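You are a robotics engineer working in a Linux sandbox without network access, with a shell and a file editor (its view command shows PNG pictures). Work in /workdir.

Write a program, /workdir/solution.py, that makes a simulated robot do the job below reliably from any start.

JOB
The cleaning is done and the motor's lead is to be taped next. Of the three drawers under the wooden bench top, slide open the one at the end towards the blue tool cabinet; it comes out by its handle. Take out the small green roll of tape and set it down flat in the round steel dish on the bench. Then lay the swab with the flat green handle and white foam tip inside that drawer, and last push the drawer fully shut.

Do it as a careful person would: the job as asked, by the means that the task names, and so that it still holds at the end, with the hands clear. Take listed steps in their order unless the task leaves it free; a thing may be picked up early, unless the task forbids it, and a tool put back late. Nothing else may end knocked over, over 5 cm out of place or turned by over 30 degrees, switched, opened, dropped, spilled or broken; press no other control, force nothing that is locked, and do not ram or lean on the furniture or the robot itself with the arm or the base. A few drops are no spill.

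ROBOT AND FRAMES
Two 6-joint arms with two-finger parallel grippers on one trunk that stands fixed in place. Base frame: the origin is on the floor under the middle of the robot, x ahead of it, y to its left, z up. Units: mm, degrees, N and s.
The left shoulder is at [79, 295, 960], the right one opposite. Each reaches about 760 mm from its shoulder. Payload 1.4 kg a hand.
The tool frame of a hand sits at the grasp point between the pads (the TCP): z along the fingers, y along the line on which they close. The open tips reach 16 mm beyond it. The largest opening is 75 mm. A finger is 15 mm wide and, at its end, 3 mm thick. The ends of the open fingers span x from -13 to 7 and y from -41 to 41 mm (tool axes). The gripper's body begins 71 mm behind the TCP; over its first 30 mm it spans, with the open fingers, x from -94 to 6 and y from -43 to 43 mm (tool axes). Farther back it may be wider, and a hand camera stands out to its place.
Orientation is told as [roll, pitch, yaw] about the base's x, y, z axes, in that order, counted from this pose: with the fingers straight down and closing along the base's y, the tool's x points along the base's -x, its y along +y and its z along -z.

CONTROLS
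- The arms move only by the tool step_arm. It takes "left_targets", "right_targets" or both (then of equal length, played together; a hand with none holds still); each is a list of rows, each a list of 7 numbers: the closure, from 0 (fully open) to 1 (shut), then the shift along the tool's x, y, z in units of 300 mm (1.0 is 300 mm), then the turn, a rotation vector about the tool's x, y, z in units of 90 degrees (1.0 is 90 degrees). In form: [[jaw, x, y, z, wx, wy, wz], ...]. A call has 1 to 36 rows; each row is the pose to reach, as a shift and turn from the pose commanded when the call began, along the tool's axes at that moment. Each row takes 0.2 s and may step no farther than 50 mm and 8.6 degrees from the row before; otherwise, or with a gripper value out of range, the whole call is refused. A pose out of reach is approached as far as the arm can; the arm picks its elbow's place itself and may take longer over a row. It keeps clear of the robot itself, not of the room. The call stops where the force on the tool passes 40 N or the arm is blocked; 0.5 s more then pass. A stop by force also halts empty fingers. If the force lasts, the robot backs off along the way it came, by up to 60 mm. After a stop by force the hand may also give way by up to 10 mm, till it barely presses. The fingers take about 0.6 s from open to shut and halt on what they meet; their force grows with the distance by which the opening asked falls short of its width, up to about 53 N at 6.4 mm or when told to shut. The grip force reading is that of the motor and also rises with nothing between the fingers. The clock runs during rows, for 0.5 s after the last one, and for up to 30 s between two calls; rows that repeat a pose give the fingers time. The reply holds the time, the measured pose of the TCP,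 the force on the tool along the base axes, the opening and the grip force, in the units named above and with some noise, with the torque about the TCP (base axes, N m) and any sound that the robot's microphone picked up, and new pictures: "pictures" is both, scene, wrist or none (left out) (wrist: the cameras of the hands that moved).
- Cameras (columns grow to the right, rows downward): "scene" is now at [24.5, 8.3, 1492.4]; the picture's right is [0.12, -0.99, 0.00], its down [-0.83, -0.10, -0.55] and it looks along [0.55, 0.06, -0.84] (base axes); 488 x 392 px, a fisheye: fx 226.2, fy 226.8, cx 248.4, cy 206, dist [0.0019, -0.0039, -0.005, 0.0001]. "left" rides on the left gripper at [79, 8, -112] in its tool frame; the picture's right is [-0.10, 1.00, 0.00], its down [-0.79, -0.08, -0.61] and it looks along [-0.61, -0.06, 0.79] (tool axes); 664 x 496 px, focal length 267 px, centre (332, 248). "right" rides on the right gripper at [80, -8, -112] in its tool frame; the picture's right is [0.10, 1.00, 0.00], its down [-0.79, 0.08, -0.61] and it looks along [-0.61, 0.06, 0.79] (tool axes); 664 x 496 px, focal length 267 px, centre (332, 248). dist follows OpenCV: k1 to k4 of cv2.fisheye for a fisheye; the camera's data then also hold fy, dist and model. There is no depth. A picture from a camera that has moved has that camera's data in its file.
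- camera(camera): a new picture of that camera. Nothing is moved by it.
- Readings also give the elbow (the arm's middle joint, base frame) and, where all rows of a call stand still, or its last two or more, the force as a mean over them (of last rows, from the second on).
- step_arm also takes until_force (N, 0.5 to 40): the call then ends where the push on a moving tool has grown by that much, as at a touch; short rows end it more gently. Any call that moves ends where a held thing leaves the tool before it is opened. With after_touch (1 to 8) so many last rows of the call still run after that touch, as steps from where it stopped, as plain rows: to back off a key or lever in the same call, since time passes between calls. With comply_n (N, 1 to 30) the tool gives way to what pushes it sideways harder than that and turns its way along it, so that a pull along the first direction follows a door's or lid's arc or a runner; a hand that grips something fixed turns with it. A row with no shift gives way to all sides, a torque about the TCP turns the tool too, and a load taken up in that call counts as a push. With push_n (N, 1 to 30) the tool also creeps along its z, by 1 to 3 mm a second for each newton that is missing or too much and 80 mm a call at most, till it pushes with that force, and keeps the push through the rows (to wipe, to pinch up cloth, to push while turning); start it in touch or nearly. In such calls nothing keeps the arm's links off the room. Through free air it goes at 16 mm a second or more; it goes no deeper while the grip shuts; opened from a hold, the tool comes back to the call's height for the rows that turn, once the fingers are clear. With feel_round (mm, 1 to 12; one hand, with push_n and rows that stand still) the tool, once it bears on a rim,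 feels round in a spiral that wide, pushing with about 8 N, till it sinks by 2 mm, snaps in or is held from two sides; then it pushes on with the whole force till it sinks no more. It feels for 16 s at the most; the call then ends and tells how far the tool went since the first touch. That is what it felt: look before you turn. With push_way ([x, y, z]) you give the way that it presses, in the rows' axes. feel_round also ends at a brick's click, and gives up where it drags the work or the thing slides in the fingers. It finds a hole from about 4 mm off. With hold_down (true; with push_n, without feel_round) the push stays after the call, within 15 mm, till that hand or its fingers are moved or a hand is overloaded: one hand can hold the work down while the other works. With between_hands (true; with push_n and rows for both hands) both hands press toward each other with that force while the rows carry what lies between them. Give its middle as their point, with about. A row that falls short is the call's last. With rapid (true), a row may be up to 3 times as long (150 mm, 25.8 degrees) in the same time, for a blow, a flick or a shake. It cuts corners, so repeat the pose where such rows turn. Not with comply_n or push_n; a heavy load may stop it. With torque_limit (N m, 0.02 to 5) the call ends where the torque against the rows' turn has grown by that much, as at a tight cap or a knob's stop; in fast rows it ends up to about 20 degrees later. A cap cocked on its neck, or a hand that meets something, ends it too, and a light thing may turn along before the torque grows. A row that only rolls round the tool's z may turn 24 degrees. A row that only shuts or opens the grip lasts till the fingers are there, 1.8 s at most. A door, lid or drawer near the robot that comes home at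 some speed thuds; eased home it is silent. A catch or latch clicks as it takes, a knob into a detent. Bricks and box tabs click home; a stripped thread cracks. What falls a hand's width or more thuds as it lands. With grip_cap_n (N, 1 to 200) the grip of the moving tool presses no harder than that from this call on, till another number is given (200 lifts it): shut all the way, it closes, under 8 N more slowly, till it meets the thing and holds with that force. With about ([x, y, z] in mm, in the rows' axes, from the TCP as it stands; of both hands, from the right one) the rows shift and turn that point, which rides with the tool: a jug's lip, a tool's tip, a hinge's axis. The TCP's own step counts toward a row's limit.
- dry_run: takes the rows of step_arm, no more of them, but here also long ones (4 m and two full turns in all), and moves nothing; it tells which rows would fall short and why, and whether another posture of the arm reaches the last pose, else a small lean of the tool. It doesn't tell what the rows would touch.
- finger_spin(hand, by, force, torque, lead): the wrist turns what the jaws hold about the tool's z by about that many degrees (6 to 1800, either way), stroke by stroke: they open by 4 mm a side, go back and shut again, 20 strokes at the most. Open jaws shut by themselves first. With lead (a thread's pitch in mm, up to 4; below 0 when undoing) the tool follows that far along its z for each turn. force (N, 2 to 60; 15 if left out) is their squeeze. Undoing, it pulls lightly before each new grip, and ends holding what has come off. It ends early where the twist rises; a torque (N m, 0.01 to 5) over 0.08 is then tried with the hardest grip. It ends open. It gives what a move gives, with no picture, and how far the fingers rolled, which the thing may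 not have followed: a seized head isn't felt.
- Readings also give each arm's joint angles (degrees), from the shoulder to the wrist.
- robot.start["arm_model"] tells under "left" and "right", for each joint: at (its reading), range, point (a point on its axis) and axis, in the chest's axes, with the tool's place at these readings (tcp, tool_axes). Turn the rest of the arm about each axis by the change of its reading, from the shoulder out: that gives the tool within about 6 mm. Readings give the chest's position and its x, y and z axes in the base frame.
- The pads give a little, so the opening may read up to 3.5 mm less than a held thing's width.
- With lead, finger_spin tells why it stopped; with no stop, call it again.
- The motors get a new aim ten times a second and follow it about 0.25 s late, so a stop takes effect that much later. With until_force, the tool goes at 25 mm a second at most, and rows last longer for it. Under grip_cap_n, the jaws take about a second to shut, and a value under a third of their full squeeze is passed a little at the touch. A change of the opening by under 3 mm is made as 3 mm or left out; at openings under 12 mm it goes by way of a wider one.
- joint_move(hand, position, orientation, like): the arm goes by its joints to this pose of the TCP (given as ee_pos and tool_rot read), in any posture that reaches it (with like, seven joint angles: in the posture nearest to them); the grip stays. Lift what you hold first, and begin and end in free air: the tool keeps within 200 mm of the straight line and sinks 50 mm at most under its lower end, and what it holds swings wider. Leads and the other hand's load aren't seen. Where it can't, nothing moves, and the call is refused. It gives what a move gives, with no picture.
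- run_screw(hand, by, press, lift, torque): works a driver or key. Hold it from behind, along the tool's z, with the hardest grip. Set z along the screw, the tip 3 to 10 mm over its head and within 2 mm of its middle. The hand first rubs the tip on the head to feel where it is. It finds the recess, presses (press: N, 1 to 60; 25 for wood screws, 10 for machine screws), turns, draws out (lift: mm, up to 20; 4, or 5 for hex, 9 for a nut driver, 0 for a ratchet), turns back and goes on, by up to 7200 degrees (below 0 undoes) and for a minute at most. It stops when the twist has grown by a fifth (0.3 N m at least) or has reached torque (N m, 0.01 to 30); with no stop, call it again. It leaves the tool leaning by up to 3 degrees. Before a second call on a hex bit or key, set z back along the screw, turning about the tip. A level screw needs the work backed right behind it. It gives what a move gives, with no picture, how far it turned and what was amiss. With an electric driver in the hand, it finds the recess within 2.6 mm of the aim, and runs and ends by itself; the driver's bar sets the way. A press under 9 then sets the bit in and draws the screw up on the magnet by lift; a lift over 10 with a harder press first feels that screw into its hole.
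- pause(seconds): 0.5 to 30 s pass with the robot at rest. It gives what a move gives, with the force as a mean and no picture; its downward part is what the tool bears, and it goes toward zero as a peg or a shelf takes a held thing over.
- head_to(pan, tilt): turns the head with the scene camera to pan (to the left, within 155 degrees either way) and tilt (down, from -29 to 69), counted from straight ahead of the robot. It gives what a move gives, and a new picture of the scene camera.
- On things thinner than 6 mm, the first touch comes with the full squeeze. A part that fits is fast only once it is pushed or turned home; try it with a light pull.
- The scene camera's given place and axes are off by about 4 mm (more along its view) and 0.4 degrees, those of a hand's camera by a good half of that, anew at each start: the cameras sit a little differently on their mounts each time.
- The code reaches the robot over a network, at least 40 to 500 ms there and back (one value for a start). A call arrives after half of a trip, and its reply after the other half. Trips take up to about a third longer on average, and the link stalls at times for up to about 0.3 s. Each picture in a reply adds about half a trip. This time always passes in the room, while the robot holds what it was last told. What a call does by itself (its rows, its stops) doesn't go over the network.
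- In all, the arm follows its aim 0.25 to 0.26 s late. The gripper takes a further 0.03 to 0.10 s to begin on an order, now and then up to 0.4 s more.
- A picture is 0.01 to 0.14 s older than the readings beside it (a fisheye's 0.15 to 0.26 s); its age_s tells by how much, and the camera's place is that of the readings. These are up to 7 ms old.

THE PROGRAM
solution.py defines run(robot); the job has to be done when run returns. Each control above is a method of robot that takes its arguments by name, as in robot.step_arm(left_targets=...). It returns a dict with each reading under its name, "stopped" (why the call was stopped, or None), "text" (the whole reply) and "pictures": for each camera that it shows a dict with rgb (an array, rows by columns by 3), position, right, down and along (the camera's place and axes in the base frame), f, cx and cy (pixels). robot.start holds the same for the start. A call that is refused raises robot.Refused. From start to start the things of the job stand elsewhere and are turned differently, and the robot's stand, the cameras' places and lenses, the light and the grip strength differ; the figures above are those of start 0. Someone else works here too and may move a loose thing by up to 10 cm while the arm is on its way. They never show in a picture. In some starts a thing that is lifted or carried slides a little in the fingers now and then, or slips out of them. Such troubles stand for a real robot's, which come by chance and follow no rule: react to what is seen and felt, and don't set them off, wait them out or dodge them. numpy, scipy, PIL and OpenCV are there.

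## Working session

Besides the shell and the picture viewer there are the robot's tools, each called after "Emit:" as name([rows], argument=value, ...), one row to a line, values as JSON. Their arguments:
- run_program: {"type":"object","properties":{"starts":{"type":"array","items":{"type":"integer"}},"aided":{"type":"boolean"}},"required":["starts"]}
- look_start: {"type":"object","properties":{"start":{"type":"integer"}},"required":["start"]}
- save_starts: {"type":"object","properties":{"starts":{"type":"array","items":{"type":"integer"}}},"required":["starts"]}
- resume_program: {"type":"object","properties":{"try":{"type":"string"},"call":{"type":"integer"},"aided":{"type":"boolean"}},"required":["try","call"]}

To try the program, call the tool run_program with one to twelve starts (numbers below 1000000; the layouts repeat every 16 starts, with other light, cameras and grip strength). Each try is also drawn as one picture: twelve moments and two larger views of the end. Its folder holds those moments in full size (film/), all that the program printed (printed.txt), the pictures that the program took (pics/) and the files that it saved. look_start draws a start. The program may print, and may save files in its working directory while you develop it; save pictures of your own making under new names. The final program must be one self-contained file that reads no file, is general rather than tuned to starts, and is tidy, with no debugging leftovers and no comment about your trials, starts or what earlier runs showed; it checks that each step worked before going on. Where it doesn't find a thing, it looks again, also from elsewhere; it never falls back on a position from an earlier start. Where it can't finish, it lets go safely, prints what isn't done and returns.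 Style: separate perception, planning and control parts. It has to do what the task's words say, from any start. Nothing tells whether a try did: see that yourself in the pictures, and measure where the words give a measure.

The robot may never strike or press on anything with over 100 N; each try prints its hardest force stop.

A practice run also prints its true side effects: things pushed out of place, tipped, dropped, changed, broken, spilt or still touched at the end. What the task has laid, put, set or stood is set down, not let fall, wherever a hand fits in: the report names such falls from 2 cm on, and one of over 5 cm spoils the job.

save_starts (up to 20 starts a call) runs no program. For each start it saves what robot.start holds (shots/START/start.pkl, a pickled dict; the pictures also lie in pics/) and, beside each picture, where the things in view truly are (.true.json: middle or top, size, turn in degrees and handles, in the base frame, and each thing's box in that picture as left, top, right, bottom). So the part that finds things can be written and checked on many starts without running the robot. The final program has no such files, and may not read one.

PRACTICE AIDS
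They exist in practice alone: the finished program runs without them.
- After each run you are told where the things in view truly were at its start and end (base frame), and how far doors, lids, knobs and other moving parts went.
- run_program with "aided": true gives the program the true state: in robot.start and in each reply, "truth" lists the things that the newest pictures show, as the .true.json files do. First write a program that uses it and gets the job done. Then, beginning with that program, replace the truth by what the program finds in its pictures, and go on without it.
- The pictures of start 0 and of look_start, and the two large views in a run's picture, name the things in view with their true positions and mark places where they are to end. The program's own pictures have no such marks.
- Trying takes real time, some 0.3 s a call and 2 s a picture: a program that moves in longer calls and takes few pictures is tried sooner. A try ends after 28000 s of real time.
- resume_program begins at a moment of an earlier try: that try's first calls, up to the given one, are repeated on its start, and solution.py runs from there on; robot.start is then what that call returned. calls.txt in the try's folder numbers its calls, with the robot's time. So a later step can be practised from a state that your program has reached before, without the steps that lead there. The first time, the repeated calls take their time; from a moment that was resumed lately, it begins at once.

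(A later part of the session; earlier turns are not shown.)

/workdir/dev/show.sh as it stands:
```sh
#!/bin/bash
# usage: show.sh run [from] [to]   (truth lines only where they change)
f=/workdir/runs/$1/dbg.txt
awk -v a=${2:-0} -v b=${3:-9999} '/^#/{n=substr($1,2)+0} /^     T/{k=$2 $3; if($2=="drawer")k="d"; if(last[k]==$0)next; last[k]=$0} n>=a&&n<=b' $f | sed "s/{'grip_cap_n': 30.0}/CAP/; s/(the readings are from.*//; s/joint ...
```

```bash
cd /workdir && sed -n 420,660p src/30_plan.py
```

```text
        place = indices // len(TILTS)
        return self.places[place, None] + points @ np.swapaxes(turn("z", self.headings[place]), 1, 2)

    def held_clearance(self, indices, rise, working):
        if not self.is_goal:
            return np.full(len(indices), np.inf)
        points = self.spread(self.thing.balls[:, :3], indices) + rise[:, None]
        distance = np.minimum(self.world.furniture_distance(points, working),
                              self.world.things_distance(points))
        return (distance - self.thing.balls[:, 3]).min(1)

    def share_seen(self, indices, rise):
        """How much of the marks the hand's camera sees; at the goal, the load hides the farther part."""
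        if self.marks is None or not len(indices):
            return np.ones(len(indices))
        return share_in_sight(self.world, self.spread(self.marks, indices),
                              self.positions.reshape(-1, 3)[indices] + rise,
                              self.axes.reshape(-1, 3, 3)[indices], -2.0, 21.0 if self.is_goal else 50.0)

    def cheapest(self, surcharge):
        """The station that costs least, with a surcharge by arm, place and tilt."""
        total = self.cost + surcharge
        side, place, tilt = np.unravel_index(total.argmin(), total.shape)
        index = np.array([place * len(TILTS) + tilt])
        hover = self.rise(index, self.hover[side, place, tilt])[0]
        peeks = np.outer(np.arange(self.thing.headroom, hover[2], 8.0), UP)
        peek = next((rise for rise in peeks if self.share_seen(index, rise)[0] > 0.85), hover)
        tool = Pose(self.positions[place, tilt], self.axes[place, tilt])
        return Station(SIDES[side], tool, TILTS[tilt], self.places[place], hover, peek,
                       self.is_goal, total.min())


def taking_stations(world, thing, pose):
    """A long thing may be gripped off its middle, or askew: the pads turn it straight."""
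    if thing.is_round:
        return Stations(world, thing, pose.position, HEADINGS)
    along, askew, about = np.array(list(product(range(-45, 46, 15), range(-36, 37, 12), (0, 180))), float).T
    return Stations(world, thing, pose.position + np.outer(along, pose.axes[:, 0]),
                    heading_of(pose.axes[:, 0]) + askew + about, 0.02 * askew**2 + 0.4 * np.abs(along) + 30.0 * (along > 20))


def dish_stations(world):
    """In the middle of the dish if it can be, else nearer to the robot."""
    nearer, headings = np.array(list(product((0.0, 5.0, 10.0), HEADINGS))).T
    shoulder = min(SHOULDER.values(), key=lambda base: radial_distance(base, world.dish))
    places = (world.dish + np.outer(nearer, direction(heading_of(shoulder - world.dish)))
              + (DISH_FLOOR + TAPE.rest) * UP)
    rim = circle(DISH_RADIUS, DISH_HEIGHT - DISH_FLOOR - TAPE.rest, 16)
    return Stations(world, TAPE, places, headings, 0.3 * nearer, margin=5.0, landmark=rim)


def drawer_floor(world, thing, step):
    """A grid of places for a thing on the part of the drawer's floor that is pulled out."""
    front = DRAWER_FRONT + DRAWER_PANEL - world.opened
    grid = product(np.arange(-160.0, 161.0, step), np.arange(front + 48, -30.0, step))
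    return world.bench.to_base(np.reshape([(u, v, DRAWER_FLOOR + thing.rest) for u, v in grid], (-1, 3)))


def free_space(world, thing, places, headings):
    points = places[:, None] + thing.balls[:, :3] @ np.swapaxes(turn("z", headings), 1, 2)
    distance = np.minimum(world.furniture_distance(points, True), world.things_distance(points))
    return (distance - thing.balls[:, 3]).min(1)


def drawer_stations(world, thing):
    """On the freest parts of the drawer's floor, at each of some distances from each shoulder."""
    grid = drawer_floor(world, thing, 15.0)
    places = np.repeat(grid, len(HEADINGS) // 2, 0)
    headings = np.tile(HEADINGS[HEADINGS < 180], len(grid)) + world.bench.heading
    free = np.minimum(free_space(world, thing, places, headings), 36.0)
    merit = free + np.random.default_rng(0).uniform(0, 10, len(free))
    best = set()
    for base, (near, far) in product(SHOULDER.values(), zip(REACH_BANDS, REACH_BANDS[1:])):
        reach = radial_distance(places, base)
        band = np.flatnonzero((free > 3.0) & (reach >= near) & (reach < far))
        best.update(band[np.argsort(-merit[band])[:16]])
    best, about, banks = np.array(list(product(best, (0, 180), (0, -30, 30))), int).reshape(-1, 3).T
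    return Stations(world, thing, places[best], headings[best] + about, 0.25 * np.abs(banks),
                    margin=36.0, banks=banks)


def resting_places(world, thing):
    """Free places in sight on the bench top, near each arm and near both; for the tape also in the drawer."""
    left, right = world.bench.span
    grid = product(np.arange(left + 75, right - 74, 45.0), np.arange(BENCH_EDGE + 46, 340.0, 45.0))
    on_top = world.bench.to_base([(u, v, BENCH_TOP + thing.rest) for u, v in grid])
    surfaces = [(on_top[world.clutter[0].is_in_sight(on_top, 70.0)], 7, 25.0)]
    surfaces += [(drawer_floor(world, thing, 12.0), 2, 9.0)] if thing.is_round else []
    chosen = []
    for places, count, margin in surfaces:
        free = np.min([free_space(world, thing, places, np.full(len(places), heading))
                       for heading in (0.0, 45.0, 90.0, 135.0)], 0)
        places = places[free > margin]
        reaches = [radial_distance(places, base) for base in SHOULDER.values()]
        for miss in (*(np.abs(reach - 450.0) for reach in reaches), np.maximum(*reaches)):
            chosen += list(places[np.argsort(miss)[:count]])
    return np.unique(np.reshape(chosen, (-1, 3)), axis=0)


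class Itinerary:
    """How a thing gets to its goal: with one grip if that does well, else by way of rests,
    where another grip or the other arm takes over."""

    def __init__(self, world, thing):
        world = replace(world, postures={side: parked(side) for side in SIDES})
        self.world, self.thing = world, thing
        goal = dish_stations(world) if thing is TAPE else drawer_stations(world, thing)
        self.ends = [(goal, np.zeros((len(goal.places), 1)))]

    def slant_costs(self, taken_at):
        """By the tool's tilt at taking and at setting down."""
        slant = np.abs(np.subtract.outer(taken_at, TILTS)) / self.thing.most_slant
        return np.where(slant <= 1.0, 14.0 * slant**2, np.inf)

    def costs_in_hand(self):
        """The cost still to come, by the arm that holds the thing and the tilt it was taken at."""
        setting = np.min([(stations.cost + onward).min(1) for stations, onward in self.ends], 0)
        return (self.slant_costs(TILTS) + setting[:, None, :]).min(2)

    def add_rests(self):
        places, count = resting_places(self.world, self.thing), len(HEADINGS)
        if len(self.ends) > 1 or not len(places):
            return
        rests = Stations(self.world, self.thing, np.repeat(places, count, 0), np.tile(HEADINGS, len(places)))
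        alike = count if self.thing.is_round else 2
        for _ in range(2):
            taking = (rests.cost + self.costs_in_hand()[:, None]).min((0, 2)).reshape(len(places), alike, -1)
            onward = np.broadcast_to(taking.min(1, keepdims=True), taking.shape)
            self.ends[1:] = [(rests, REST_COST + onward.reshape(-1, 1))]

    def settle(self, choose):
        station = choose()
        if station.cost > REST_COST + 22.0:
            self.add_rests()
            station = choose()
        return station if np.isfinite(station.cost) else None

    def taking(self, pose):
        """The station at which to take the thing where it lies, or None."""
        takes = taking_stations(self.world, self.thing, pose)
        return self.settle(lambda: takes.cheapest(self.costs_in_hand()[:, None]))

    def setting(self, side, taken_at):
        """The station at which to set the thing down, or None."""
        surcharge = np.where(np.array(SIDES) == side, 0, np.inf)[:, None, None] + self.slant_costs(taken_at)
        return self.settle(lambda: min((stations.cheapest(surcharge + onward) for stations, onward in self.ends),
                                       key=lambda station: station.cost))


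def plan_access(world, thing, pose, station):
    """A stroke after which a thing in the drawer is clearly easier to take than at the station, or None."""
    least, stroke = station.cost - 5.0 if station else np.inf, None
    if pose.position[2] > DRAWER_RIM or least < AWKWARD_COST:
        return None
    for goal in (FULL_TRAVEL, max(world.opened - 35.0, min(TRAVELS))):
        moved = pose.shifted((world.opened - goal) * world.bench.inward)
        other = abs(goal - world.opened) > 10.0 and Itinerary(world.with_drawer_at(goal), thing).taking(moved)
        if other and other.cost < least:
            with suppress(Setback):
                stroke, least = plan_stroke(world, [goal]), other.cost
    return stroke


def within_reach(side, tool, slack=0.0):
    """The pose drawn back by at most the slack, and then tilted further, until the arm reaches it."""
    back = direction(heading_of(SHOULDER[side] - tool.position))
    for more in np.arange(0.0, 20.0):
        drawn = min(2.0 * more, slack)
        pose = Pose(tool.position + drawn * back,
                    rotation_matrix((more - drawn / 2.0) * np.cross(UP, back)) @ tool.axes)
        if room_at(side, pose) > 3.0:
            return pose
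    return tool


def first_look(world, station, thing, pose):
    """A posture at or near a station's hover in which the thing lies well inside the hand's picture."""
    back, up, nod = np.array(list(product((0, 20, 40, 60), (0, 25, 50), (0, 10, 20))), float).T
    heading = heading_of(station.tool.axes[:, 1]) - 90.0
    positions = station.tool.position + station.hover - np.outer(back, direction(heading)) + np.outer(up, UP)
    axes = tool_axes(heading, station.tilt - nod)
    postures, room = solve_postures(station.side, positions, axes)
    clear = (room > 6.0) & (np.min(world.clearances(station.side, postures, thing.opening), 0) > 22.0)
    seen = share_in_sight(world, pose.place(thing.marks), positions, axes, 6.0, 45.0)
    cost = 0.03 * (back + up) + 0.08 * nod - 10.0 * seen
    return postures[np.where(clear | (back + up + nod == 0), cost, np.inf).argmin()]


def taking_pose(station, planned, sighting):
    """The station's tool pose, carried over from the thing's planned pose to where it is sighted."""
    spin = sighting.pose.axes @ planned.axes.T
    return within_reach(station.side, Pose(
        sighting.pose.position + spin @ (station.tool.position - planned.position),
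        sighting.skew @ spin @ station.tool.axes))


def straightened(pose, station):
    """The pose of a thing once the pads have turned it straight about the station's place."""
    spin = turn("z", wrap(heading_of(station.tool.axes[:, 1]) - heading_of(pose.axes[:, 1]), 180.0))
    return Pose(station.place + spin @ (pose.position - station.place), spin @ pose.axes)


def setting_pose(station, thing, hold, shift, skew, slack):
    """The tool pose at which a held thing just meets the surface at the station's place, as shifted."""
    axes = station.tool.axes
    lowest = (Pose(np.zeros(3), axes).place(hold.place(thing.balls[:, :3]))[:, 2] - thing.balls[:, 3]).min()
    position = station.place - axes @ hold.position
    position[2] = max(station.place[2] - thing.rest - lowest, station.tool.position[2])
    return within_reach(station.side, Pose(position + shift, skew @ axes), slack)


def above_dish(station, aim):
    """The pose over the aim in which the tape clears the rim and the camera still looks down on it."""
    camera = station.tool.place(CAMERA_AT)[2] - BENCH_TOP
    rise = max(DISH_HEIGHT + 12.0, DISH_HEIGHT + 30.0 - camera)
    return within_reach(station.side, aim.shifted(rise * UP), 6.0)


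def plan_lookout(world, place):
    """An arm and a posture in which its camera looks at a place from well above it."""
    choices = np.array(list(product(HEADINGS, (20.0, 35.0, 50.0), (0.0, 70.0, 140.0), (900.0, 980.0))))
    heading, tilt, back, height = choices.T
    axes = tool_axes(heading, tilt)
    positions = place * [1, 1, 0] - back[:, None] * direction(heading) + np.outer(height, UP)
    sight_lines = np.einsum("ni,nij->nj", place - positions, axes) - CAMERA_AT
    off_centre = np.abs(np.degrees(np.arctan2(-sight_lines[:, 0], sight_lines[:, 2])) - 15.0)
    best = (np.inf, None)
    for side in SIDES:
        postures, room = solve_postures(side, positions, axes)
        clear = (room > 15.0) & (np.min(world.clearances(side, postures), 0) > 35.0)
        cost = np.where(clear, off_centre + 0.05 * back + 0.05 * np.abs(postures[:, 5]), np.inf)
        if cost.min() < best[0]:
            best = cost.min(), (side, postures[cost.argmin()])
    return best[1]
```

```bash
cd /workdir && sed -n 1,360p src/20_perception.py
```

```text
# ======================================================================================
# Perception: pictures
# ======================================================================================
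# Colours are kept as logarithms, so that shade and exposure change only the first of them.

LIGHT, WARMTH, GREEN = range(3)


def ramp(values, low, high):
    return np.clip((values - low) / (high - low), 0, 1)


def soft(values, scale):
    return values / (np.abs(values) + scale)


def log_colours(rgb):
    red, green, blue = np.moveaxis(np.log(cv2.GaussianBlur(np.float32(rgb), (0, 0), 0.7) + 8), -1, 0)
    return np.dstack([(red + green + blue) / 3, red - blue, green - (red + blue) / 2])


def colour_cast(pictures):
    """The tint of the grey walls and floor, which fill most of the pictures."""
    lit = [log_colours(picture["rgb"])[(picture["rgb"].min(-1) > 40) & (picture["rgb"].max(-1) < 235)]
           for picture in pictures]
    return np.median(np.concatenate(lit), 0) * [0, 1, 1]


class View:
    """A picture with its camera. Colours are NaN where the room is not seen."""

    def __init__(self, picture, cast=0.0):
        self.position = np.array(picture["position"], float)
        axes = np.array([picture["right"], picture["down"], picture["along"]], float).T
        self.axes = Rotation.from_matrix(axes).as_matrix()
        self.focal = np.array([picture["f"], picture.get("fy", picture["f"])])
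        self.centre = np.array([picture["cx"], picture["cy"]])
        self.distortion = picture["dist"] if picture.get("model") == "fisheye" else None
        self.colours = np.float32(log_colours(picture["rgb"]) - cast)
        if self.distortion is not None:
            rows, columns = np.indices(self.colours.shape[:2])
            self.colours[np.hypot(columns - self.centre[0], rows - self.centre[1])
                         > 0.48 * self.colours.shape[1]] = np.nan

    def stretch(self, angle):
        return 1 + sum(k * angle**(2 * i + 2) for i, k in enumerate(self.distortion))

    def project(self, points):
        local = (points - self.position) @ self.axes
        if self.distortion is None:
            return local[..., :2] / np.maximum(local[..., 2:], 1.0) * self.focal + self.centre
        aside = np.maximum(np.linalg.norm(local[..., :2], axis=-1, keepdims=True), 1e-9)
        angle = np.arctan2(aside, local[..., 2:])
        return local[..., :2] / aside * angle * self.stretch(angle) * self.focal + self.centre

    def ray(self, pixel):
        offset = (np.asarray(pixel, float) - self.centre) / self.focal
        if self.distortion is None:
            return self.axes @ unit([*offset, 1.0])
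        bent = max(np.linalg.norm(offset), 1e-9)
        angle = bent / self.stretch(bent)
        return self.axes @ [*(offset / bent * np.sin(angle)), np.cos(angle)]

    def sample(self, pixels):
        flat = np.float32(pixels).reshape(-1, 2)
        padded = np.vstack([flat, np.zeros((-len(flat) % 1024, 2), np.float32)]).reshape(-1, 1024, 2)
        colours = cv2.remap(self.colours, padded, None, cv2.INTER_LINEAR, borderValue=(np.nan,) * 3)
        return colours.reshape(-1, 3)[:len(flat)].reshape(pixels.shape[:-1] + (3,))

    def hide(self, bodies, margin=3):
        """Blanks what lies behind convex bodies, each given by points in space."""
        mask = np.zeros(self.colours.shape[:2], np.uint8)
        for points in bodies:
            pixels = np.clip(self.project(points), -5000, 5000)
            cv2.fillConvexPoly(mask, cv2.convexHull(np.int32(np.round(pixels))), 1)
        self.colours[ndimage.binary_dilation(mask, iterations=margin)] = np.nan
        return self

    def hide_horizon(self):
        """Blanks what a hand's camera sees at too flat an angle to tell its place."""
        pixels = np.dstack(np.indices(self.colours.shape[:2])[::-1])
        rays = unit(np.dstack([(pixels - self.centre) / self.focal, np.ones(pixels.shape[:2])]))
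        self.colours[rays @ self.axes[2] > -0.55] = np.nan
        return self


def box_corners(low, high):
    return np.array(list(product(*zip(low, high))), float)


def circle(radius, height=0.0, count=48):
    return radius * direction(np.arange(count) * 360.0 / count) + height * UP


def bevelled_bar(start, end, width, height, bevel):
    low, high = np.array([start, -width / 2, -height / 2]), np.array([end, width / 2, height / 2])
    return np.vstack([box_corners(low + cut, high - cut) for cut in bevel * (1 - np.eye(3))])


TAPE_SOLID = np.vstack([circle(TAPE_RADIUS, sign * TAPE_HEIGHT / 2) for sign in (-1, 1)])
SWAB_HANDLE_SOLID = bevelled_bar(-SWAB_HALF, SWAB_NECK, SWAB_WIDTH, SWAB_HEIGHT, 1.8)
SWAB_FOAM_SOLID = bevelled_bar(SWAB_NECK, SWAB_HALF, FOAM_WIDTH, FOAM_HEIGHT, 2.5) + UP


def scene_view(picture, cast, postures, shift=0.0):
    """A view of the head's camera, without the robot's own parts; the shift corrects its place."""
    view = View(picture, cast)
    bodies = [box_corners((x, y, 850.0), (x + 80.0, y + 85.0, PLATE[1][2]))
              for x in (-80.0, 0.0, 80.0) for y in np.arange(-425.0, 425.0, 85.0)]
    for side in SIDES:
        for centre, radius in zip(*body_balls(side, postures[side])):
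            bodies.append(centre + circle(1.2 * radius + 6.0, count=10) @ view.axes.T)
    view.hide(bodies, margin=2)
    view.position += shift
    return view


def hand_view(picture, pose, opening, load=None):
    """A view of a hand's camera, without the gripper and what it holds."""
    fingers = finger_balls(opening)
    parts = [fingers[sign * fingers[:, 1] > 0, :3] for sign in (-1, 1)]
    parts += [box_corners((-94, -75, -150), (6, 75, -58))] + ([] if load is None else [load])
    return View(picture).hide([pose.place(part) for part in parts], margin=7)


class TopView:
    """A level rectangle of the bench frame as seen from above, pieced together from views."""

    def __init__(self, views, bench, us, vs, height, step=3.0):
        self.bench, self.step = bench, step
        self.u, self.v = np.meshgrid(np.arange(*us, step), np.arange(*vs, step))
        self.points = bench.to_base(np.dstack([self.u, self.v, np.full(self.u.shape, height)]))
        self.colours = np.full(self.points.shape, np.nan, np.float32)
        best = np.full(self.u.shape, -np.inf)
        for view in views:
            colours = view.sample(view.project(self.points))
            facing = unit(self.points - view.position) @ view.axes[:, 2]
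            better = np.isfinite(colours[..., 0]) & (facing > best)
            self.colours[better], best[better] = colours[better], facing[better]
        self.light, self.warmth, self.green = np.moveaxis(self.colours, -1, 0)
        self.seen = np.isfinite(self.light)

    def cropped(self, box):
        part = copy(self)
        for name in ("u", "v", "points", "colours", "light", "warmth", "green", "seen"):
            setattr(part, name, getattr(self, name)[box])
        return part

    def look_up(self, image, points):
        """The values of an image like this view at points, and how far outside of it these lie."""
        cells = (self.bench.to_bench(points)[..., 1::-1] - [self.v[0, 0], self.u[0, 0]]) / self.step
        within = np.clip(np.round(cells), 0, np.array(image.shape) - 1).astype(int)
        return image[within[..., 0], within[..., 1]], self.step * np.linalg.norm(cells - within, axis=-1)

    def mean_under(self, evidence, shape, extent, least_seen=0.55):
        """Mean of the evidence under a shape laid at each place; NaN where it is mostly unseen."""
        offsets = np.arange(-int(extent / self.step), int(extent / self.step) + 1) * self.step
        kernel = np.float32(shape(*np.meshgrid(offsets, offsets)))
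        total, share = (cv2.filter2D(np.float32(image), -1, kernel / kernel.sum(),
                                     borderType=cv2.BORDER_CONSTANT)
                        for image in (np.nan_to_num(evidence), self.seen))
        return np.where(share > least_seen, total / np.maximum(share, 0.01), np.nan)

    def peak(self, score):
        """The best score and its place, as the middle of the plateau around it."""
        score = np.nan_to_num(score, nan=-1.0)
        index = np.unravel_index(score.argmax(), score.shape)
        near = radial_distance(self.points, self.points[index]) < 20.0
        weights = np.maximum(score - score[index] + 0.06, 0) * near
        return score[index], np.average(self.points.reshape(-1, 3), 0, weights.ravel())


def annulus(inner, outer):
    return lambda u, v: (np.hypot(u, v) >= inner) & (np.hypot(u, v) <= outer)


def sector(inner, outer, angle):
    return lambda u, v: annulus(inner, outer)(u, v) & (np.abs(wrap(np.degrees(np.arctan2(v, u)) - angle)) < 45)


def strip(start, end, inner, outer, angle):
    """Both sides of a line through the origin, between distances along it and from it."""
    def shape(u, v):
        along, aside, _ = np.moveaxis(np.dstack([u, v, u]) @ turn("z", angle), -1, 0)
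        return (along >= start) & (along <= end) & (np.abs(aside) >= inner) & (np.abs(aside) <= outer)
    return shape


# ======================================================================================
# Perception: the bench and the cabinet, from the head's camera
# ======================================================================================

def woodenness(top):
    return (ramp(top.warmth, 0.08, 0.2) * ramp(top.warmth, 0.8, 0.6)
            * ramp(top.light, *(np.nanmedian(top.light) - [0.9, 0.5])))


def lit_wood(top):
    return np.exp(top.light) * ramp(top.warmth, 0.0, 0.35)


def find_bench(views):
    """The bench as if the job's drawer were the right one, or None."""
    step, rim = 12.0, 60.0
    top = TopView(views, Bench(np.zeros(3), 90.0), (-1800, 1812), (-1800, 1812), BENCH_TOP, step)
    evidence = np.float32(np.nan_to_num(woodenness(top) - 0.4))
    middle = (len(evidence) // 2,) * 2
    best = (-np.inf, None)
    for heading in range(0, 360, 2):
        upright = cv2.warpAffine(evidence, cv2.getRotationMatrix2D(middle, heading - 90, 1.0),
                                 evidence.shape)
        inner, outer = (cv2.boxFilter(upright, -1, (int((BENCH_LENGTH + grow) / step) | 1,
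                                                    int((BENCH_DEPTH + grow) / step) | 1),
                                      normalize=False) for grow in (0, 2 * rim))
        score = np.where(top.v > BENCH_DEPTH / 2, inner - 1.5 * (outer - inner), -np.inf)
        index = np.unravel_index(score.argmax(), score.shape)
        if score[index] > best[0]:
            origin = [top.u[index] + DRAWER_PITCH, top.v[index] - BENCH_DEPTH / 2 - BENCH_EDGE, 0.0]
            best = score[index], Bench(turn("z", heading - 90) @ origin, float(heading))
    if best[0] * step**2 < 0.2 * BENCH_LENGTH * BENCH_DEPTH:
        return None
    return best[1]


def find_cabinet(views, bench):
    """Roughly where the largest blue piece of furniture stands, or None."""
    left, right = bench.span
    best = (1500, None)
    for view in views:
        warmth, green = view.colours[..., WARMTH], view.colours[..., GREEN]
        blue = ndimage.binary_opening((warmth < -0.55) & (green > -0.03))
        solid = ndimage.binary_opening(ndimage.binary_closing(blue, iterations=4), iterations=7)
        labels, count = ndimage.label(solid)
        for label in range(1, count + 1):
            pixels = np.argwhere(labels == label)[:, ::-1]
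            ray = view.ray(pixels.mean(0))
            place = view.position + ray * (view.position[2] - 500.0) / max(-ray[2], 0.25)
            u, v, _ = bench.to_bench(place)
            if len(pixels) > best[0] and not (left < u < right and -100 < v < BENCH_DEPTH):
                best = len(pixels), place
    return best[1]


def bench_towards(bench, place):
    """The bench told by the drawer at the end towards a place."""
    if bench.to_bench(place)[0] > np.mean(bench.span):
        return bench
    return Bench(bench.to_base([-2 * DRAWER_PITCH, 0, 0]), bench.heading, -1)


def sharpen_bench(views, bench):
    """Sets the bench frame by the top's front edge and by its end next to the drawer."""
    left, right = bench.span
    top = TopView(views, bench, (left + 60, right - 30), (BENCH_EDGE - 60, BENCH_EDGE + 60),
                  BENCH_TOP, 2.0)
    rise = np.nan_to_num(ndimage.gaussian_filter(lit_wood(top), (1.5, 5), order=(1, 0)))
    rise = np.maximum(rise, 0) / (rise.max(0) + 0.2)
    slopes, offsets = np.meshgrid(np.arange(-0.07, 0.07, 0.002), np.arange(-40.0, 40.0, 1.0))
    us = top.u[0, ::5]
    rows = (60.0 + offsets[..., None] + slopes[..., None] * us) / top.step
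    columns = np.broadcast_to(np.arange(len(us)) * 5.0, rows.shape)
    best = ndimage.map_coordinates(rise, [rows, columns], order=1).sum(-1).argmax()
    bench = replace(bench, origin=bench.to_base([0, offsets.flat[best], 0]),
                    heading=bench.heading + np.degrees(np.arctan(slopes.flat[best])))
    end = bench.span[bench.end > 0]
    top = TopView(views, bench, (end - 70, end + 70), (BENCH_EDGE + 20, 380), BENCH_TOP, 2.0)
    profile = np.ma.median(np.ma.masked_invalid(lit_wood(top)), 0).filled(np.nan)
    fall = np.nan_to_num(-bench.end * ndimage.gaussian_filter1d(profile, 2.0, order=1))
    shift = top.u[0, fall.argmax()] - end if fall.max() > 1.0 else 0.0
    return replace(bench, origin=bench.to_base([shift, 0, 0]))


def find_opening(view, bench, expected):
    """How far the drawer stands out, by the edge of its dark blue front against the floor, or None."""
    front = DRAWER_FRONT - expected
    height = FRONT_LOW if bench.to_bench(view.position)[1] < front else DRAWER_RIM
    top = TopView([view], bench, (-170, 170), (front - 40, front + 50), height, 2.0)
    fall = -ndimage.gaussian_filter1d(top.light + 2 * np.minimum(top.warmth, 0), 2.0, axis=0, order=1)
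    profile = np.where(np.isfinite(fall).mean(1) > 0.25, np.ma.median(np.ma.masked_invalid(fall), 1), 0)
    return DRAWER_FRONT + 2.0 - top.v[profile.argmax(), 0] if profile.max() > 0.06 else None


# ======================================================================================
# Perception: the things and the clutter, from the head's camera
# ======================================================================================
# A thing's pose has its origin in the middle of where it is gripped. The swab's x points
# to its foam tip. The dish's origin is under its middle.

def bench_top_view(views, bench, height):
    return TopView(views, bench, bench.span, (BENCH_EDGE, BENCH_CLEAR_DEPTH + 120), BENCH_TOP + height)


def drawer_top_view(views, bench, opened, height):
    """The drawer's floor, as far as it is pulled out from under the bench top."""
    front = DRAWER_FRONT + DRAWER_PANEL - opened
    return TopView(views, bench, (-DRAWER_INNER_HALF, DRAWER_INNER_HALF),
                   (front, max(BENCH_EDGE + 40, front + 30)), DRAWER_FLOOR + height)


def find_dish(views, bench):
    top = bench_top_view(views, bench, DISH_HEIGHT)
    grey = ramp(top.warmth, 0.27, 0.1) * ramp(top.warmth, -0.6, -0.35)
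    dull = ramp(top.green, 0.25, 0.12)
    score = (top.mean_under(np.maximum(grey * dull, 0.5 * (1 - dull)), annulus(33, DISH_RADIUS - 3), 80)
             - top.mean_under(1 - ramp(top.warmth, 0.1, 0.27), annulus(62, 78), 80, 0.35))
    merit, place = top.peak(score)
    return Pose(place - DISH_HEIGHT * UP, np.eye(3)) if merit > 0.45 else None


def green_share(top, full):
    """How green each place is, from 0 to 1; yellow does not count."""
    return ramp(top.green, 0.08, full) * ramp(top.warmth, 0.75, 0.5)


def green_patches(top):
    """Small top views around each green patch."""
    labels, _ = ndimage.label(ndimage.binary_opening(green_share(top, 0.22) > 0.5))
    margin = int(60 / top.step)
    return [top.cropped(tuple(slice(max(side.start - margin, 0), side.stop + margin) for side in box))
            for box in ndimage.find_objects(labels)]


def tape_match(top):
    green = green_share(top, 0.25)
    sides = [top.mean_under(green, sector(17, TAPE_RADIUS, angle), 50, 0.3) for angle in range(0, 360, 60)]
    score = (0.5 * np.min(sides, 0) + 0.5 * np.mean(sides, 0)
             - 0.8 * top.mean_under(green, annulus(42, 50), 50, 0.2)
             - 0.2 * top.mean_under(green, annulus(0, 9), 50))
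    merit, place = top.peak(score)
    return merit, Pose(place, np.eye(3))


def swab_match(top):
    green = green_share(top, 0.35)
    around = np.nan_to_num(top.mean_under(top.light, annulus(22, 36), 36, 0.2), nan=9.0)
    white = ramp(top.light - around, 0.0, 0.3) * ramp(top.warmth, 0.3, 0.15) * (1 - green)
    marks = np.linspace(-SWAB_HALF, SWAB_NECK, 4)
    best = (-np.inf, None)
    for angle in range(0, 360, 5):
        def under(evidence, *sizes):
            return top.mean_under(evidence, strip(*sizes, angle), 80, 0.3)
        thirds = [under(green, start, end, 0, 4.5) for start, end in zip(marks, marks[1:])]
        score = (0.5 * np.min(thirds, 0) + 0.5 * np.mean(thirds, 0)
                 - 1.5 * under(green, -SWAB_HALF, SWAB_NECK, 16, 24)
                 + 0.4 * np.nan_to_num(under(white, SWAB_NECK + 3, SWAB_HALF - 3, 0, 7)))
        if np.nan_to_num(score, nan=-1.0).max() > best[0]:
            merit, place = top.peak(score)
            best = merit, Pose(place, top.bench.axes @ turn("z", angle))
    return best


def find_likenesses(thing, views, bench, opened=0.0, strictness=1.0):
    """Poses of all that looks like a thing, on the bench top or in the drawer; the best comes first."""
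    tops = [bench_top_view(views, bench, thing.seen_at)]
    tops += [drawer_top_view(views, bench, opened, thing.seen_at)] if opened else []
    matches = [thing.match(patch) for top in tops for patch in green_patches(top)]
    return [pose.shifted((thing.rest - thing.seen_at) * UP)
            for merit, pose in sorted(matches, key=lambda match: -match[0])
```

```bash
cd /workdir && sed -n 360,720p src/20_perception.py
```

```text
            for merit, pose in sorted(matches, key=lambda match: -match[0])
            if merit > strictness * thing.least_match]


def find_thing(thing, view, bench, opened, decoys):
    """Likely poses of the tape or the swab; decoys are places of what only looks like it."""
    return [pose for pose in find_likenesses(thing, [view], bench, opened)
            if all(np.linalg.norm(pose.position - decoy) > 58.0 for decoy in decoys)]


@dataclass(frozen=True)
class Clutter:
    """Things on a level surface: the distance to them at each place, and their height."""
    top_view: TopView
    covered: np.ndarray
    height: float
    shift: np.ndarray = 0.0     # of the surface since it was seen

    @cached_property
    def distances(self):
        if not self.covered.any():
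            return np.full(self.covered.shape, 1000.0)
        return self.top_view.step * (ndimage.distance_transform_edt(~self.covered)
                                     - ndimage.distance_transform_edt(self.covered))

    def distance(self, points):
        nearest, beyond = self.top_view.look_up(self.distances, points - self.shift)
        sideways = np.where(beyond > self.top_view.step, np.hypot(np.maximum(nearest, 0), beyond), nearest)
        return column_distance(sideways, points[..., 2] - self.height)

    def is_in_sight(self, points, radius):
        """Whether the surface was seen all round these points."""
        top = self.top_view
        return top.look_up(top.step * ndimage.distance_transform_edt(top.seen), points)[0] > radius

    def without(self, points, reach):
        """Leaves out the patch around these points of a thing."""
        cleared = np.min([radial_distance(self.top_view.points, point) for point in points], 0) < reach
        return replace(self, covered=ndimage.binary_opening(self.covered & ~cleared))


def tidy(mask):
    return ndimage.binary_fill_holes(ndimage.binary_closing(
        np.pad(ndimage.binary_opening(mask), 3), iterations=2))[3:-3, 3:-3]


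def bench_clutter(views, bench):
    """Whatever on the bench top does not look like the wood around it."""
    top = bench_top_view(views, bench, 5.0)
    wood = np.nan_to_num(woodenness(top)) > 0.5
    weight = ndimage.gaussian_filter(np.float32(wood), 15.0)[..., None] + 1e-6
    usual = ndimage.gaussian_filter(np.where(wood[..., None], top.colours, 0), (15.0, 15.0, 0)) / weight
    odd = (np.abs(top.colours - usual) / [0.5, 0.2, 0.13]).max(-1) > 1
    left, right = bench.span
    inside = (top.v > BENCH_EDGE + 14) & (top.u > left + 14) & (top.u < right - 14)
    return Clutter(top, tidy(odd & inside), BENCH_TOP + BENCH_CLUTTER_HEIGHT)


def drawer_clutter(views, bench, opened):
    """What is darker than the drawer's floor or of another colour; a blue roll of masking tape is low."""
    top = drawer_top_view(views, bench, opened, 8.0)
    front = top.v[0, 0]
    inside = (np.abs(top.u) < DRAWER_INNER_HALF - 35) & (top.v > front + 25)
    middle = inside & top.seen & (top.v < front + 170)
    if not middle.any():
        return ()
    change = cv2.blur(top.colours, (3, 3)) - np.median(top.colours[middle], 0)
    dark = change[..., LIGHT] < -0.55
    odd = inside & (dark | (np.abs(change[..., WARMTH]) > 0.24) | (np.abs(change[..., GREEN]) > 0.075))
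    blue = (change[..., WARMTH] < -0.12) & (change[..., GREEN] < -0.03) & ~dark
    merit, middle = top.peak(top.mean_under(blue, annulus(42, 54), 54))
    roll = radial_distance(top.points, middle) < (78.0 if merit > 0.5 else 0.0)
    return (Clutter(top, tidy(odd & roll), DRAWER_FLOOR + ROLL_HEIGHT),
            Clutter(top, ndimage.binary_opening(tidy(odd & ~roll), iterations=3), DRAWER_FLOOR + DRAWER_CLUTTER_HEIGHT))


# ======================================================================================
# Perception: close looks, from a hand's camera
# ======================================================================================
# An outline is a set of points of a thing, their outward directions in the picture, and
# a rule that tells how much a pixel looks like that part of the thing. The poses found
# are where the hand has to be read to meet the thing, whatever the arm's own errors.

FREEDOMS, DROOP_LEVER = 9, 260.0


def outward(pixels):
    """Unit normals of a closed line of pixels."""
    normals = unit((np.roll(pixels, -1, 0) - np.roll(pixels, 1, 0))[:, ::-1] * [1, -1] + 1e-9)
    return normals * np.sign(np.sum(normals * (pixels - pixels.mean(0))))


def silhouette(view, pose, solid, count):
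    """Points on the outline of a convex body, closer together where it bends."""
    pixels = view.project(pose.place(solid))
    corners = cv2.convexHull(np.float32(pixels), returnPoints=False)[:, 0]
    corners = np.append(corners, corners[0])
    edges = np.diff(pixels[corners], axis=0)
    lengths = np.linalg.norm(edges, axis=1)
    weights = np.append(0, np.cumsum(lengths * np.where(lengths < 0.1 * lengths.sum(), 3.0, 1.0)))
    marks = np.linspace(0, weights[-1], count, endpoint=False)
    points = np.stack([np.interp(marks, weights, axis) for axis in solid[corners].T], 1)
    normals = unit(edges[np.searchsorted(weights, marks, "right") - 1, ::-1] * [1, -1] + 1e-9)
    return points, normals * np.sign(np.sum(normals * view.project(pose.place(points))
                                            - normals * pixels.mean(0)))


def straight_edge(view, pose, middle, half, outside, count):
    points = middle + np.outer(np.linspace(-1, 1, count + 2)[1:-1], half)
    start, end, beyond = view.project(pose.place([points[0], points[-1], points[0] + outside]))
    normal = unit((end - start)[::-1] * [1, -1] + 1e-9)
    return points, np.tile(normal * np.sign(normal @ (beyond - start)), (count, 1))


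def colours_across(view, pixels, normals):
    """The colours just inside and just outside an edge."""
    return view.sample(pixels - 1.5 * normals), view.sample(pixels + 1.5 * normals)


def greenness(colours):
    """By how much green outdoes both red and blue, which holds even in a glare."""
    return colours[..., GREEN] - np.abs(colours[..., WARMTH]) / 2


def tape_outline(view, pose):
    """Both edges of the green top face, and the foot and sides of the wall."""
    rings = [circle(TAPE_RADIUS, TAPE_HEIGHT / 2), circle(TAPE_CORE, TAPE_HEIGHT / 2, 24)]
    wall, wall_normals = silhouette(view, pose, TAPE_SOLID, 48)
    low = wall[:, 2] < TAPE_HEIGHT / 2 - 1
    normals = np.vstack([sign * outward(view.project(pose.place(ring)))
                         for ring, sign in zip(rings, (1, -1))] + [wall_normals[low]])

    def likeness(pixels):
        inner, outer = colours_across(view, pixels, normals)
        darker_wall = (inner - outer)[..., LIGHT] * ramp(outer[..., GREEN], 0.02, 0.12)
        step = np.maximum(greenness(inner) - greenness(outer), 0.5 * darker_wall)
        return soft(step, 0.15) * ramp(inner[..., GREEN], 0.02, 0.1)
    return np.vstack(rings + [wall[low]]), normals, likeness


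def swab_outline(view, pose):
    """The green handle and the white foam tip, as far as the nearer does not hide the other."""
    points, normals = map(np.vstack, zip(silhouette(view, pose, SWAB_HANDLE_SOLID, 80),
                                         silhouette(view, pose, SWAB_FOAM_SOLID, 40)))
    pixels, is_foam = view.project(pose.place(points)), np.arange(len(points)) >= 80
    near = is_foam == ((view.position - pose.position) @ pose.axes[:, 0] > SWAB_NECK)
    shows = near | (((pixels[:, None] - pixels[near]) * normals[near]).sum(-1).max(1) > 1.0)
    points, normals, is_foam = points[shows], normals[shows], is_foam[shows]

    def likeness(pixels):
        inner, outer = colours_across(view, pixels, normals)
        step = inner - outer
        whiter = np.maximum(soft(-step[..., WARMTH], 0.1), soft(-step[..., GREEN], 0.1))
        foam = (0.65 * whiter + 0.35 * soft(step[..., LIGHT], 0.2)) * ramp(inner[..., GREEN], 0.2, 0.1)
        return np.where(is_foam, foam, soft(greenness(inner) - greenness(outer), 0.12))
    return points, normals, likeness


def dish_outline(view, pose):
    """The rim, inside which the steel is greyer than the wood around the dish."""
    rim = circle(DISH_RADIUS, DISH_HEIGHT, 72)
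    normals = outward(view.project(pose.place(rim)))
    rings = np.vstack([circle(size * DISH_RADIUS) for size in (1.5, 2.0, 2.5)])
    around = view.sample(view.project(pose.place(rings)))[:, WARMTH]
    wood = np.nanpercentile(around, 70) if np.isfinite(around).any() else np.nan

    def likeness(pixels):
        inner, outer = colours_across(view, pixels, normals)
        step = inner - outer
        return ((0.75 * soft(-step[..., WARMTH], 0.1) + 0.35 * soft(np.abs(step[..., LIGHT]), 0.2))
                * ramp(wood - inner[..., WARMTH], 0.03, 0.15))
    return rim, normals, likeness


def front_outline(view, pose):
    """The steel bar, the white label and the lower edge of the drawer's dark blue front."""
    across, _, up = np.eye(3)
    flank = HANDLE_RADIUS * unit(np.cross(across, (view.position - pose.position) @ pose.axes))
    label, (half_width, half_height) = np.array([0.0, DRAWER_FRONT, LABEL_Z - HANDLE_Z]), LABEL_HALF
    edges = [([0.0, DRAWER_FRONT, FRONT_LOW - HANDLE_Z], 110.0 * across, up, 20)]
    for sign in (-1, 1):
        edges += [(sign * flank, 52.0 * across, sign * flank, 14),
                  (label + sign * half_height * up, half_width * across, sign * up, 14),
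                  (label + sign * half_width * across, half_height * up, sign * across, 8)]
    points, normals = map(np.vstack, zip(*(straight_edge(view, pose, *edge) for edge in edges)))

    def likeness(pixels):
        inner, outer = colours_across(view, pixels, normals)
        step = inner - outer
        return 0.7 * soft(step[..., LIGHT], 0.3) + 0.5 * soft(step[..., WARMTH], 0.15)
    return points, normals, likeness


def rough_matches(view, outline, pose_of, reach):
    """The best of the outlines of some likely poses, each tried at shifts across the picture."""
    guess = pose_of(np.zeros(FREEDOMS))
    pixel = max((guess.position - view.position) @ view.axes[:, 2], 80.0) / view.focal[0]
    steps = 3.0 * np.arange(-int(reach / pixel / 3), int(reach / pixel / 3) + 1)
    shifts = np.stack(np.meshgrid(steps, steps), -1).reshape(-1, 2)
    remoteness = np.linalg.norm(shifts, axis=1) * pixel / reach
    shifts, remoteness = shifts[remoteness <= 1], remoteness[remoteness <= 1]
    matches = []
    for values in np.random.default_rng(0).normal(size=(48, FREEDOMS)) * np.linspace(0, 1, 48)[:, None]**0.25:
        pose = pose_of(values)
        points, _, likeness = outline(view, pose)
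        pixels = (view.project(pose.place(points)) - view.project(pose.position)
                  + view.project(guess.position) + shifts[:, None])
        score = np.nan_to_num(likeness(pixels)).mean(1) - 0.04 * remoteness**2
        matches.append((score.max(), values, points, pixels[score.argmax()]))
    return [optimize.least_squares(
        lambda tried: np.append(0.3 * (view.project(pose_of(tried).place(points)) - pixels), tried),
        values, max_nfev=5).x for _, values, points, pixels in sorted(matches, key=lambda match: -match[0])[:4]]


def refine_match(view, outline, pose_of, values):
    """Draws an outline to the edges near it: its merit, the share that agrees, and the values."""
    for span in (8.0, 5.0, 3.5, 2.5):
        points, normals, likeness = outline(view, pose_of(values))
        pixels = view.project(pose_of(values).place(points))
        offsets = np.arange(-span, span + 0.1, 0.25)
        scores = likeness(pixels + offsets[:, None, None] * normals)
        seen = np.isfinite(scores).all(0)
        scores = np.nan_to_num(scores) - 0.03 * (offsets[:, None] / span)**2
        found = pixels + offsets[scores.argmax(0), None] * normals
        good = seen & (scores.max(0) > 0.3)
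        if good.sum() < 10:
            return -1.0, 0.0, values

        def misses(tried):
            return ((view.project(pose_of(tried).place(points)) - found) * normals).sum(1)

        values = optimize.least_squares(
            lambda tried: np.append(0.4 * span * np.arctan(misses(tried)[good] / (0.5 * span)), tried),
            values, max_nfev=10).x
    agrees = good & (np.abs(misses(values)) < 1.5)
    count = max(seen.sum(), 0.4 * len(seen))
    return scores.max(0)[agrees].sum() / count - 0.004 * values @ values, agrees.sum() / count, values


def fit_outline(view, outline, pose_of, reach, least_share=0.5):
    """The values that fit the picture, or None; pose_of makes a pose of values of unit spread."""
    merit, agreeing, values = max((refine_match(view, outline, pose_of, values)
                                   for values in rough_matches(view, outline, pose_of, reach)),
                                  key=lambda match: match[0])
    dbg("   fit", outline.__name__, merit, agreeing, values)
    return values if agreeing > least_share else None


@dataclass(frozen=True)
class Sighting:
    """Where a thing lies for one hand, and the turn by which that hand is read askew."""
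    pose: Pose
    skew: np.ndarray = field(default_factory=lambda: np.eye(3))

    def as_seen_from(self, tool):
        return Pose(tool.position + self.skew @ (self.pose.position - tool.position), self.skew @ self.pose.axes)


def sight(view, tool, outline, expected, doubt=1.0, spin=0.0, lean=0.0):
    """A new sighting of a thing near an expected one, or None.

    The hand droops about a point behind it. The thing may lie aside, spun or leaning."""
    guess = expected.as_seen_from(tool)
    pivot = tool.position - DROOP_LEVER * tool.axes[:, 2] * [1, 1, 0]

    def droop(values):
        return rotation_matrix(doubt * 3.5 * values[:3])

    def pose_of(values):
        moved = guess.position + doubt * values[3:6] * [12.0, 12.0, 4.0 + 0.5 * lean]
        return Pose(pivot + droop(values) @ (moved - pivot),
                    droop(values) @ guess.axes @ rotation_matrix(doubt * values[6:] * [lean, lean, spin]))

    values = fit_outline(view, outline, pose_of, 45.0 * doubt, 0.5 + 0.01 * lean)
    if values is None:
        return None
    found, skew = pose_of(values), droop(values) @ expected.skew
    return Sighting(Pose(tool.position + skew.T @ (found.position - tool.position), skew.T @ found.axes), skew)


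def sight_held(view, tool, outline, hold):
    """How a thing sits between the pads, which let it slide and turn only along them, or None."""
    def pose_of(values):
        return Pose(tool.place(hold.position * [1, 0, 1] + values[:3] * [5.0, 1.2, 5.0]),
                    tool.axes @ rotation_matrix(values[3:6] * [2.5, 8.0, 2.5]) @ hold.axes)

    values = fit_outline(view, outline, pose_of, 14.0)
    return None if values is None else pose_of(values).relative_to(tool)


def search_dish(view, tool, expected):
    """Looks for the dish at its expected place and then in a ring around it."""
    for shift in (np.zeros(3), *circle(75.0, count=7)):
        seen = sight(view, tool, dish_outline, replace(expected, pose=expected.pose.shifted(shift)))
        seen = seen and sight(view, tool, dish_outline, seen, doubt=0.4)
        if seen and -20.0 < seen.pose.position[2] - BENCH_TOP < 50.0:
            return seen
    return None


def tape_in_dish(view, tool, expected):
    """Whether the tape lies flat on the floor of the dish; None if the picture does not tell."""
    dish = sight(view, tool, dish_outline, expected, doubt=0.5)
    if dish is None:
        return None
    middle = replace(dish, pose=dish.pose.shifted((DISH_FLOOR + TAPE_HEIGHT / 2) * UP))
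    tape = sight(view, tool, tape_outline, middle, doubt=0.8, lean=8.0)
    if tape is None:
        return None
    lying = tape.as_seen_from(tool).relative_to(dish.as_seen_from(tool))
    dbg("   LYING", lying.position, np.degrees(np.arccos(lying.axes[2, 2])))
    return bool(np.hypot(*lying.position[:2]) < DISH_RADIUS - TAPE_RADIUS
                and lying.axes[2, 2] > np.cos(np.radians(12.0)))


# ======================================================================================
# Perception: the two loose things
# ======================================================================================

@dataclass(frozen=True, eq=False)
class Thing:
    name: str
    match: Callable          # finds it in a top view
    least_match: float
    seen_at: float           # height at which it shows in a top view
    outline: Callable        # finds it close up
    spin: float              # doubt about its heading
    marks: np.ndarray        # points of it that a hand's camera should see
    balls: np.ndarray        # what it fills
    rest: float              # height of its origin as it lies
    width: float             # between the pads
    widest: float            # the same at its widest
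    opening: float           # of the fingers that come for it
    gripped_at: np.ndarray   # its origin in the tool frame
    least_tilt: float        # of the tool that holds it
    most_slant: float        # of itself when it is set down
    is_round: bool

    @property
    def headroom(self):
        """The rise of the tool at which the fingertips are clear of it."""
        return 2 * self.rest + 15.0


TAPE = Thing(
    "tape", tape_match, 0.55, 15.0, tape_outline, 0.0, circle(TAPE_RADIUS, TAPE_HEIGHT / 2, 10),
    np.vstack([np.c_[circle(TAPE_RADIUS - 5, z, 12), np.full(12, 5.0)] for z in (-4.5, 4.5)]),
    TAPE_HEIGHT / 2, 2 * TAPE_RADIUS, 2 * TAPE_RADIUS, FULL_OPENING, np.array([-2.0, 0.0, 9.0]), -30.0, 30.0, True)
SWAB = Thing(
    "swab", swab_match, 0.75, 7.0, swab_outline, 5.0,
    np.outer(np.linspace(-50, 50, 5), [1, 0, 0]) + 4 * UP,
    np.array([(x, y, 0.0, 6.0) for x in np.linspace(6 - SWAB_HALF, SWAB_HALF - 6, 9) for y in (-4, 4)]),
    6.0, SWAB_WIDTH, FOAM_WIDTH, 44.0, np.array([0.0, 0.0, 11.0]), -20.0, 10.0, False)
```

```bash
cd /workdir && ls runs | grep ^022 && d=$(ls runs | grep '^022.*134') && dev/show.sh $d | grep -n -E "HANDLE|SHUT|STROKE|front_outline|T drawer" | cut -c1-170 | head -70
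```

```text
022_start119
022_start128
022_start129
022_start130
022_start131
022_start133
022_start134
022_start138
022_start140
022_start142
022_start143
022_start167
2:     T drawer 0.0
12:STROKE left 310.0
18:   fit front_outline 0.74 0.9 [-0.3 -0.9  0.1  0.7 -0.3 -0.8  0.   0.   0.3]
19:HANDLE [ 7.5 -3.5  3.3] [-1.  -3.2  0.2]
27:     T drawer 97.3
29:     T drawer 199.8
31:     T drawer 293.3
33:     T drawer 293.4
61:     T drawer 293.5
239:   fit front_outline 0.59 0.73 [-0.6 -0.8 -0.2  0.3 -1.   0.4  0.   0.   0.2]
240:HANDLE [  5.9 -13.4   1.5] [-1.9 -2.8 -0.8]
247:     T drawer 195.0
250:     T drawer 89.7
253:     T drawer 53.2
256:     T drawer 4.2
259:     T drawer -0.0
262:     T drawer 0.0
264:     T drawer -0.0
273:   fit front_outline 0.67 0.8 [-0.2 -0.8  0.1  0.2 -0.5 -0.7  0.   0.   0.2]
274:HANDLE [ 1.9 -5.3  3.7] [-0.7 -3.   0.2]
275:SHUT 3.93
286:   fit front_outline 0.86 0.99 [ 0.2 -0.9 -0.2  0.3 -0.1 -0.6  0.   0.   0.1]
287:HANDLE [ 6.5 -1.1  0.1] [ 0.6 -3.2 -0.6]
299:     T drawer 0.1
310:   fit front_outline 0.67 0.81 [-0.3 -0.9  0.   0.3 -0.4 -0.8  0.   0.   0.2]
311:HANDLE [ 3.4 -4.4  3.4] [-0.9 -3.2  0.1]
312:SHUT 2.97
320:   fit front_outline 0.57 0.75 [ 1.2 -0.7  0.   0.6 -0.3 -3.8  0.   0.   0.2]
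321:HANDLE [ 7.4 -3.1 -2.8] [ 4.2 -2.5  0. ]
329:     T drawer 0.5
332:     T drawer -0.0
336:     T drawer 4.0
339:     T drawer 3.9
351:   fit front_outline 0.65 0.78 [-0.2 -0.8  0.1  0.2 -0.8 -0.4  0.   0.   0.3]
352:HANDLE [ 2.  -8.9  4.6] [-0.8 -2.8  0.3]
353:SHUT 7.47
364:   fit front_outline 0.87 0.98 [-0.  -1.   0.   0.2 -0.3 -0.8  0.   0.   0.1]
365:HANDLE [ 2.  -3.3  2.5] [-0.1 -3.5  0.1]
376:     T drawer 3.7
378:     T drawer -0.0
394:   fit front_outline 0.67 0.8 [-0.2 -0.9  0.1  0.3 -0.4 -0.8  0.   0.   0.2]
395:HANDLE [ 2.5 -4.2  3.9] [-0.6 -3.   0.3]
396:SHUT 2.84
405:   fit front_outline 0.83 0.98 [ 0.3 -0.9 -0.2  0.3 -0.2 -1.4  0.   0.   0.1]
406:HANDLE [ 6.2 -1.9 -1.5] [ 1.1 -3.  -0.7]
433:   fit front_outline 0.62 0.77 [-0.  -0.4  0.4  1.4 -0.1 -0.5  0.   0.   0.5]
434:HANDLE [13.9  1.  -0.2] [-0.2 -1.3  1.3]
443:     T drawer 0.5
458:   fit front_outline 0.67 0.8 [-0.2 -0.7  0.1  0.2 -0.6 -0.4  0.   0.   0.3]
459:HANDLE [ 1.8 -5.6  4.1] [-0.7 -2.5  0.4]
460:SHUT 4.18
472:   fit front_outline 0.59 0.75 [ 0.9 -0.7  0.2  0.8 -0.2 -2.9  0.   0.   0.3]
473:HANDLE [ 8.3 -1.6 -2. ] [ 3.1 -2.3  0.6]
483:     T drawer 0.4
485:     T drawer 0.5
488:     T drawer -0.0
492:     T drawer 3.7
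495:     T drawer 3.3
498:     T drawer 3.2
509:   fit front_outline 0.64 0.76 [-0.2 -0.8  0.1  0.3 -0.8 -0.8  0.   0.   0.4]
510:HANDLE [ 2.6 -8.1  4.6] [-0.5 -2.9  0.4]
511:SHUT 6.75
524:   fit front_outline 0.59 0.71 [-0.2 -0.8  0.1  0.4 -0.1 -0.6  0.   0.   0.2]
525:HANDLE [ 4.4 -0.1  5.8] [-0.8 -2.7  0.4]
536:     T drawer 3.8
539:     T drawer -0.0
545:     T drawer 0.0
555:   fit front_outline 0.66 0.78 [-0.2 -0.8  0.1  0.3 -0.5 -0.5  0.   0.   0.3]
556:HANDLE [ 2.5 -4.7  4.5] [-0.6 -2.8  0.3]
557:SHUT 3.3
```

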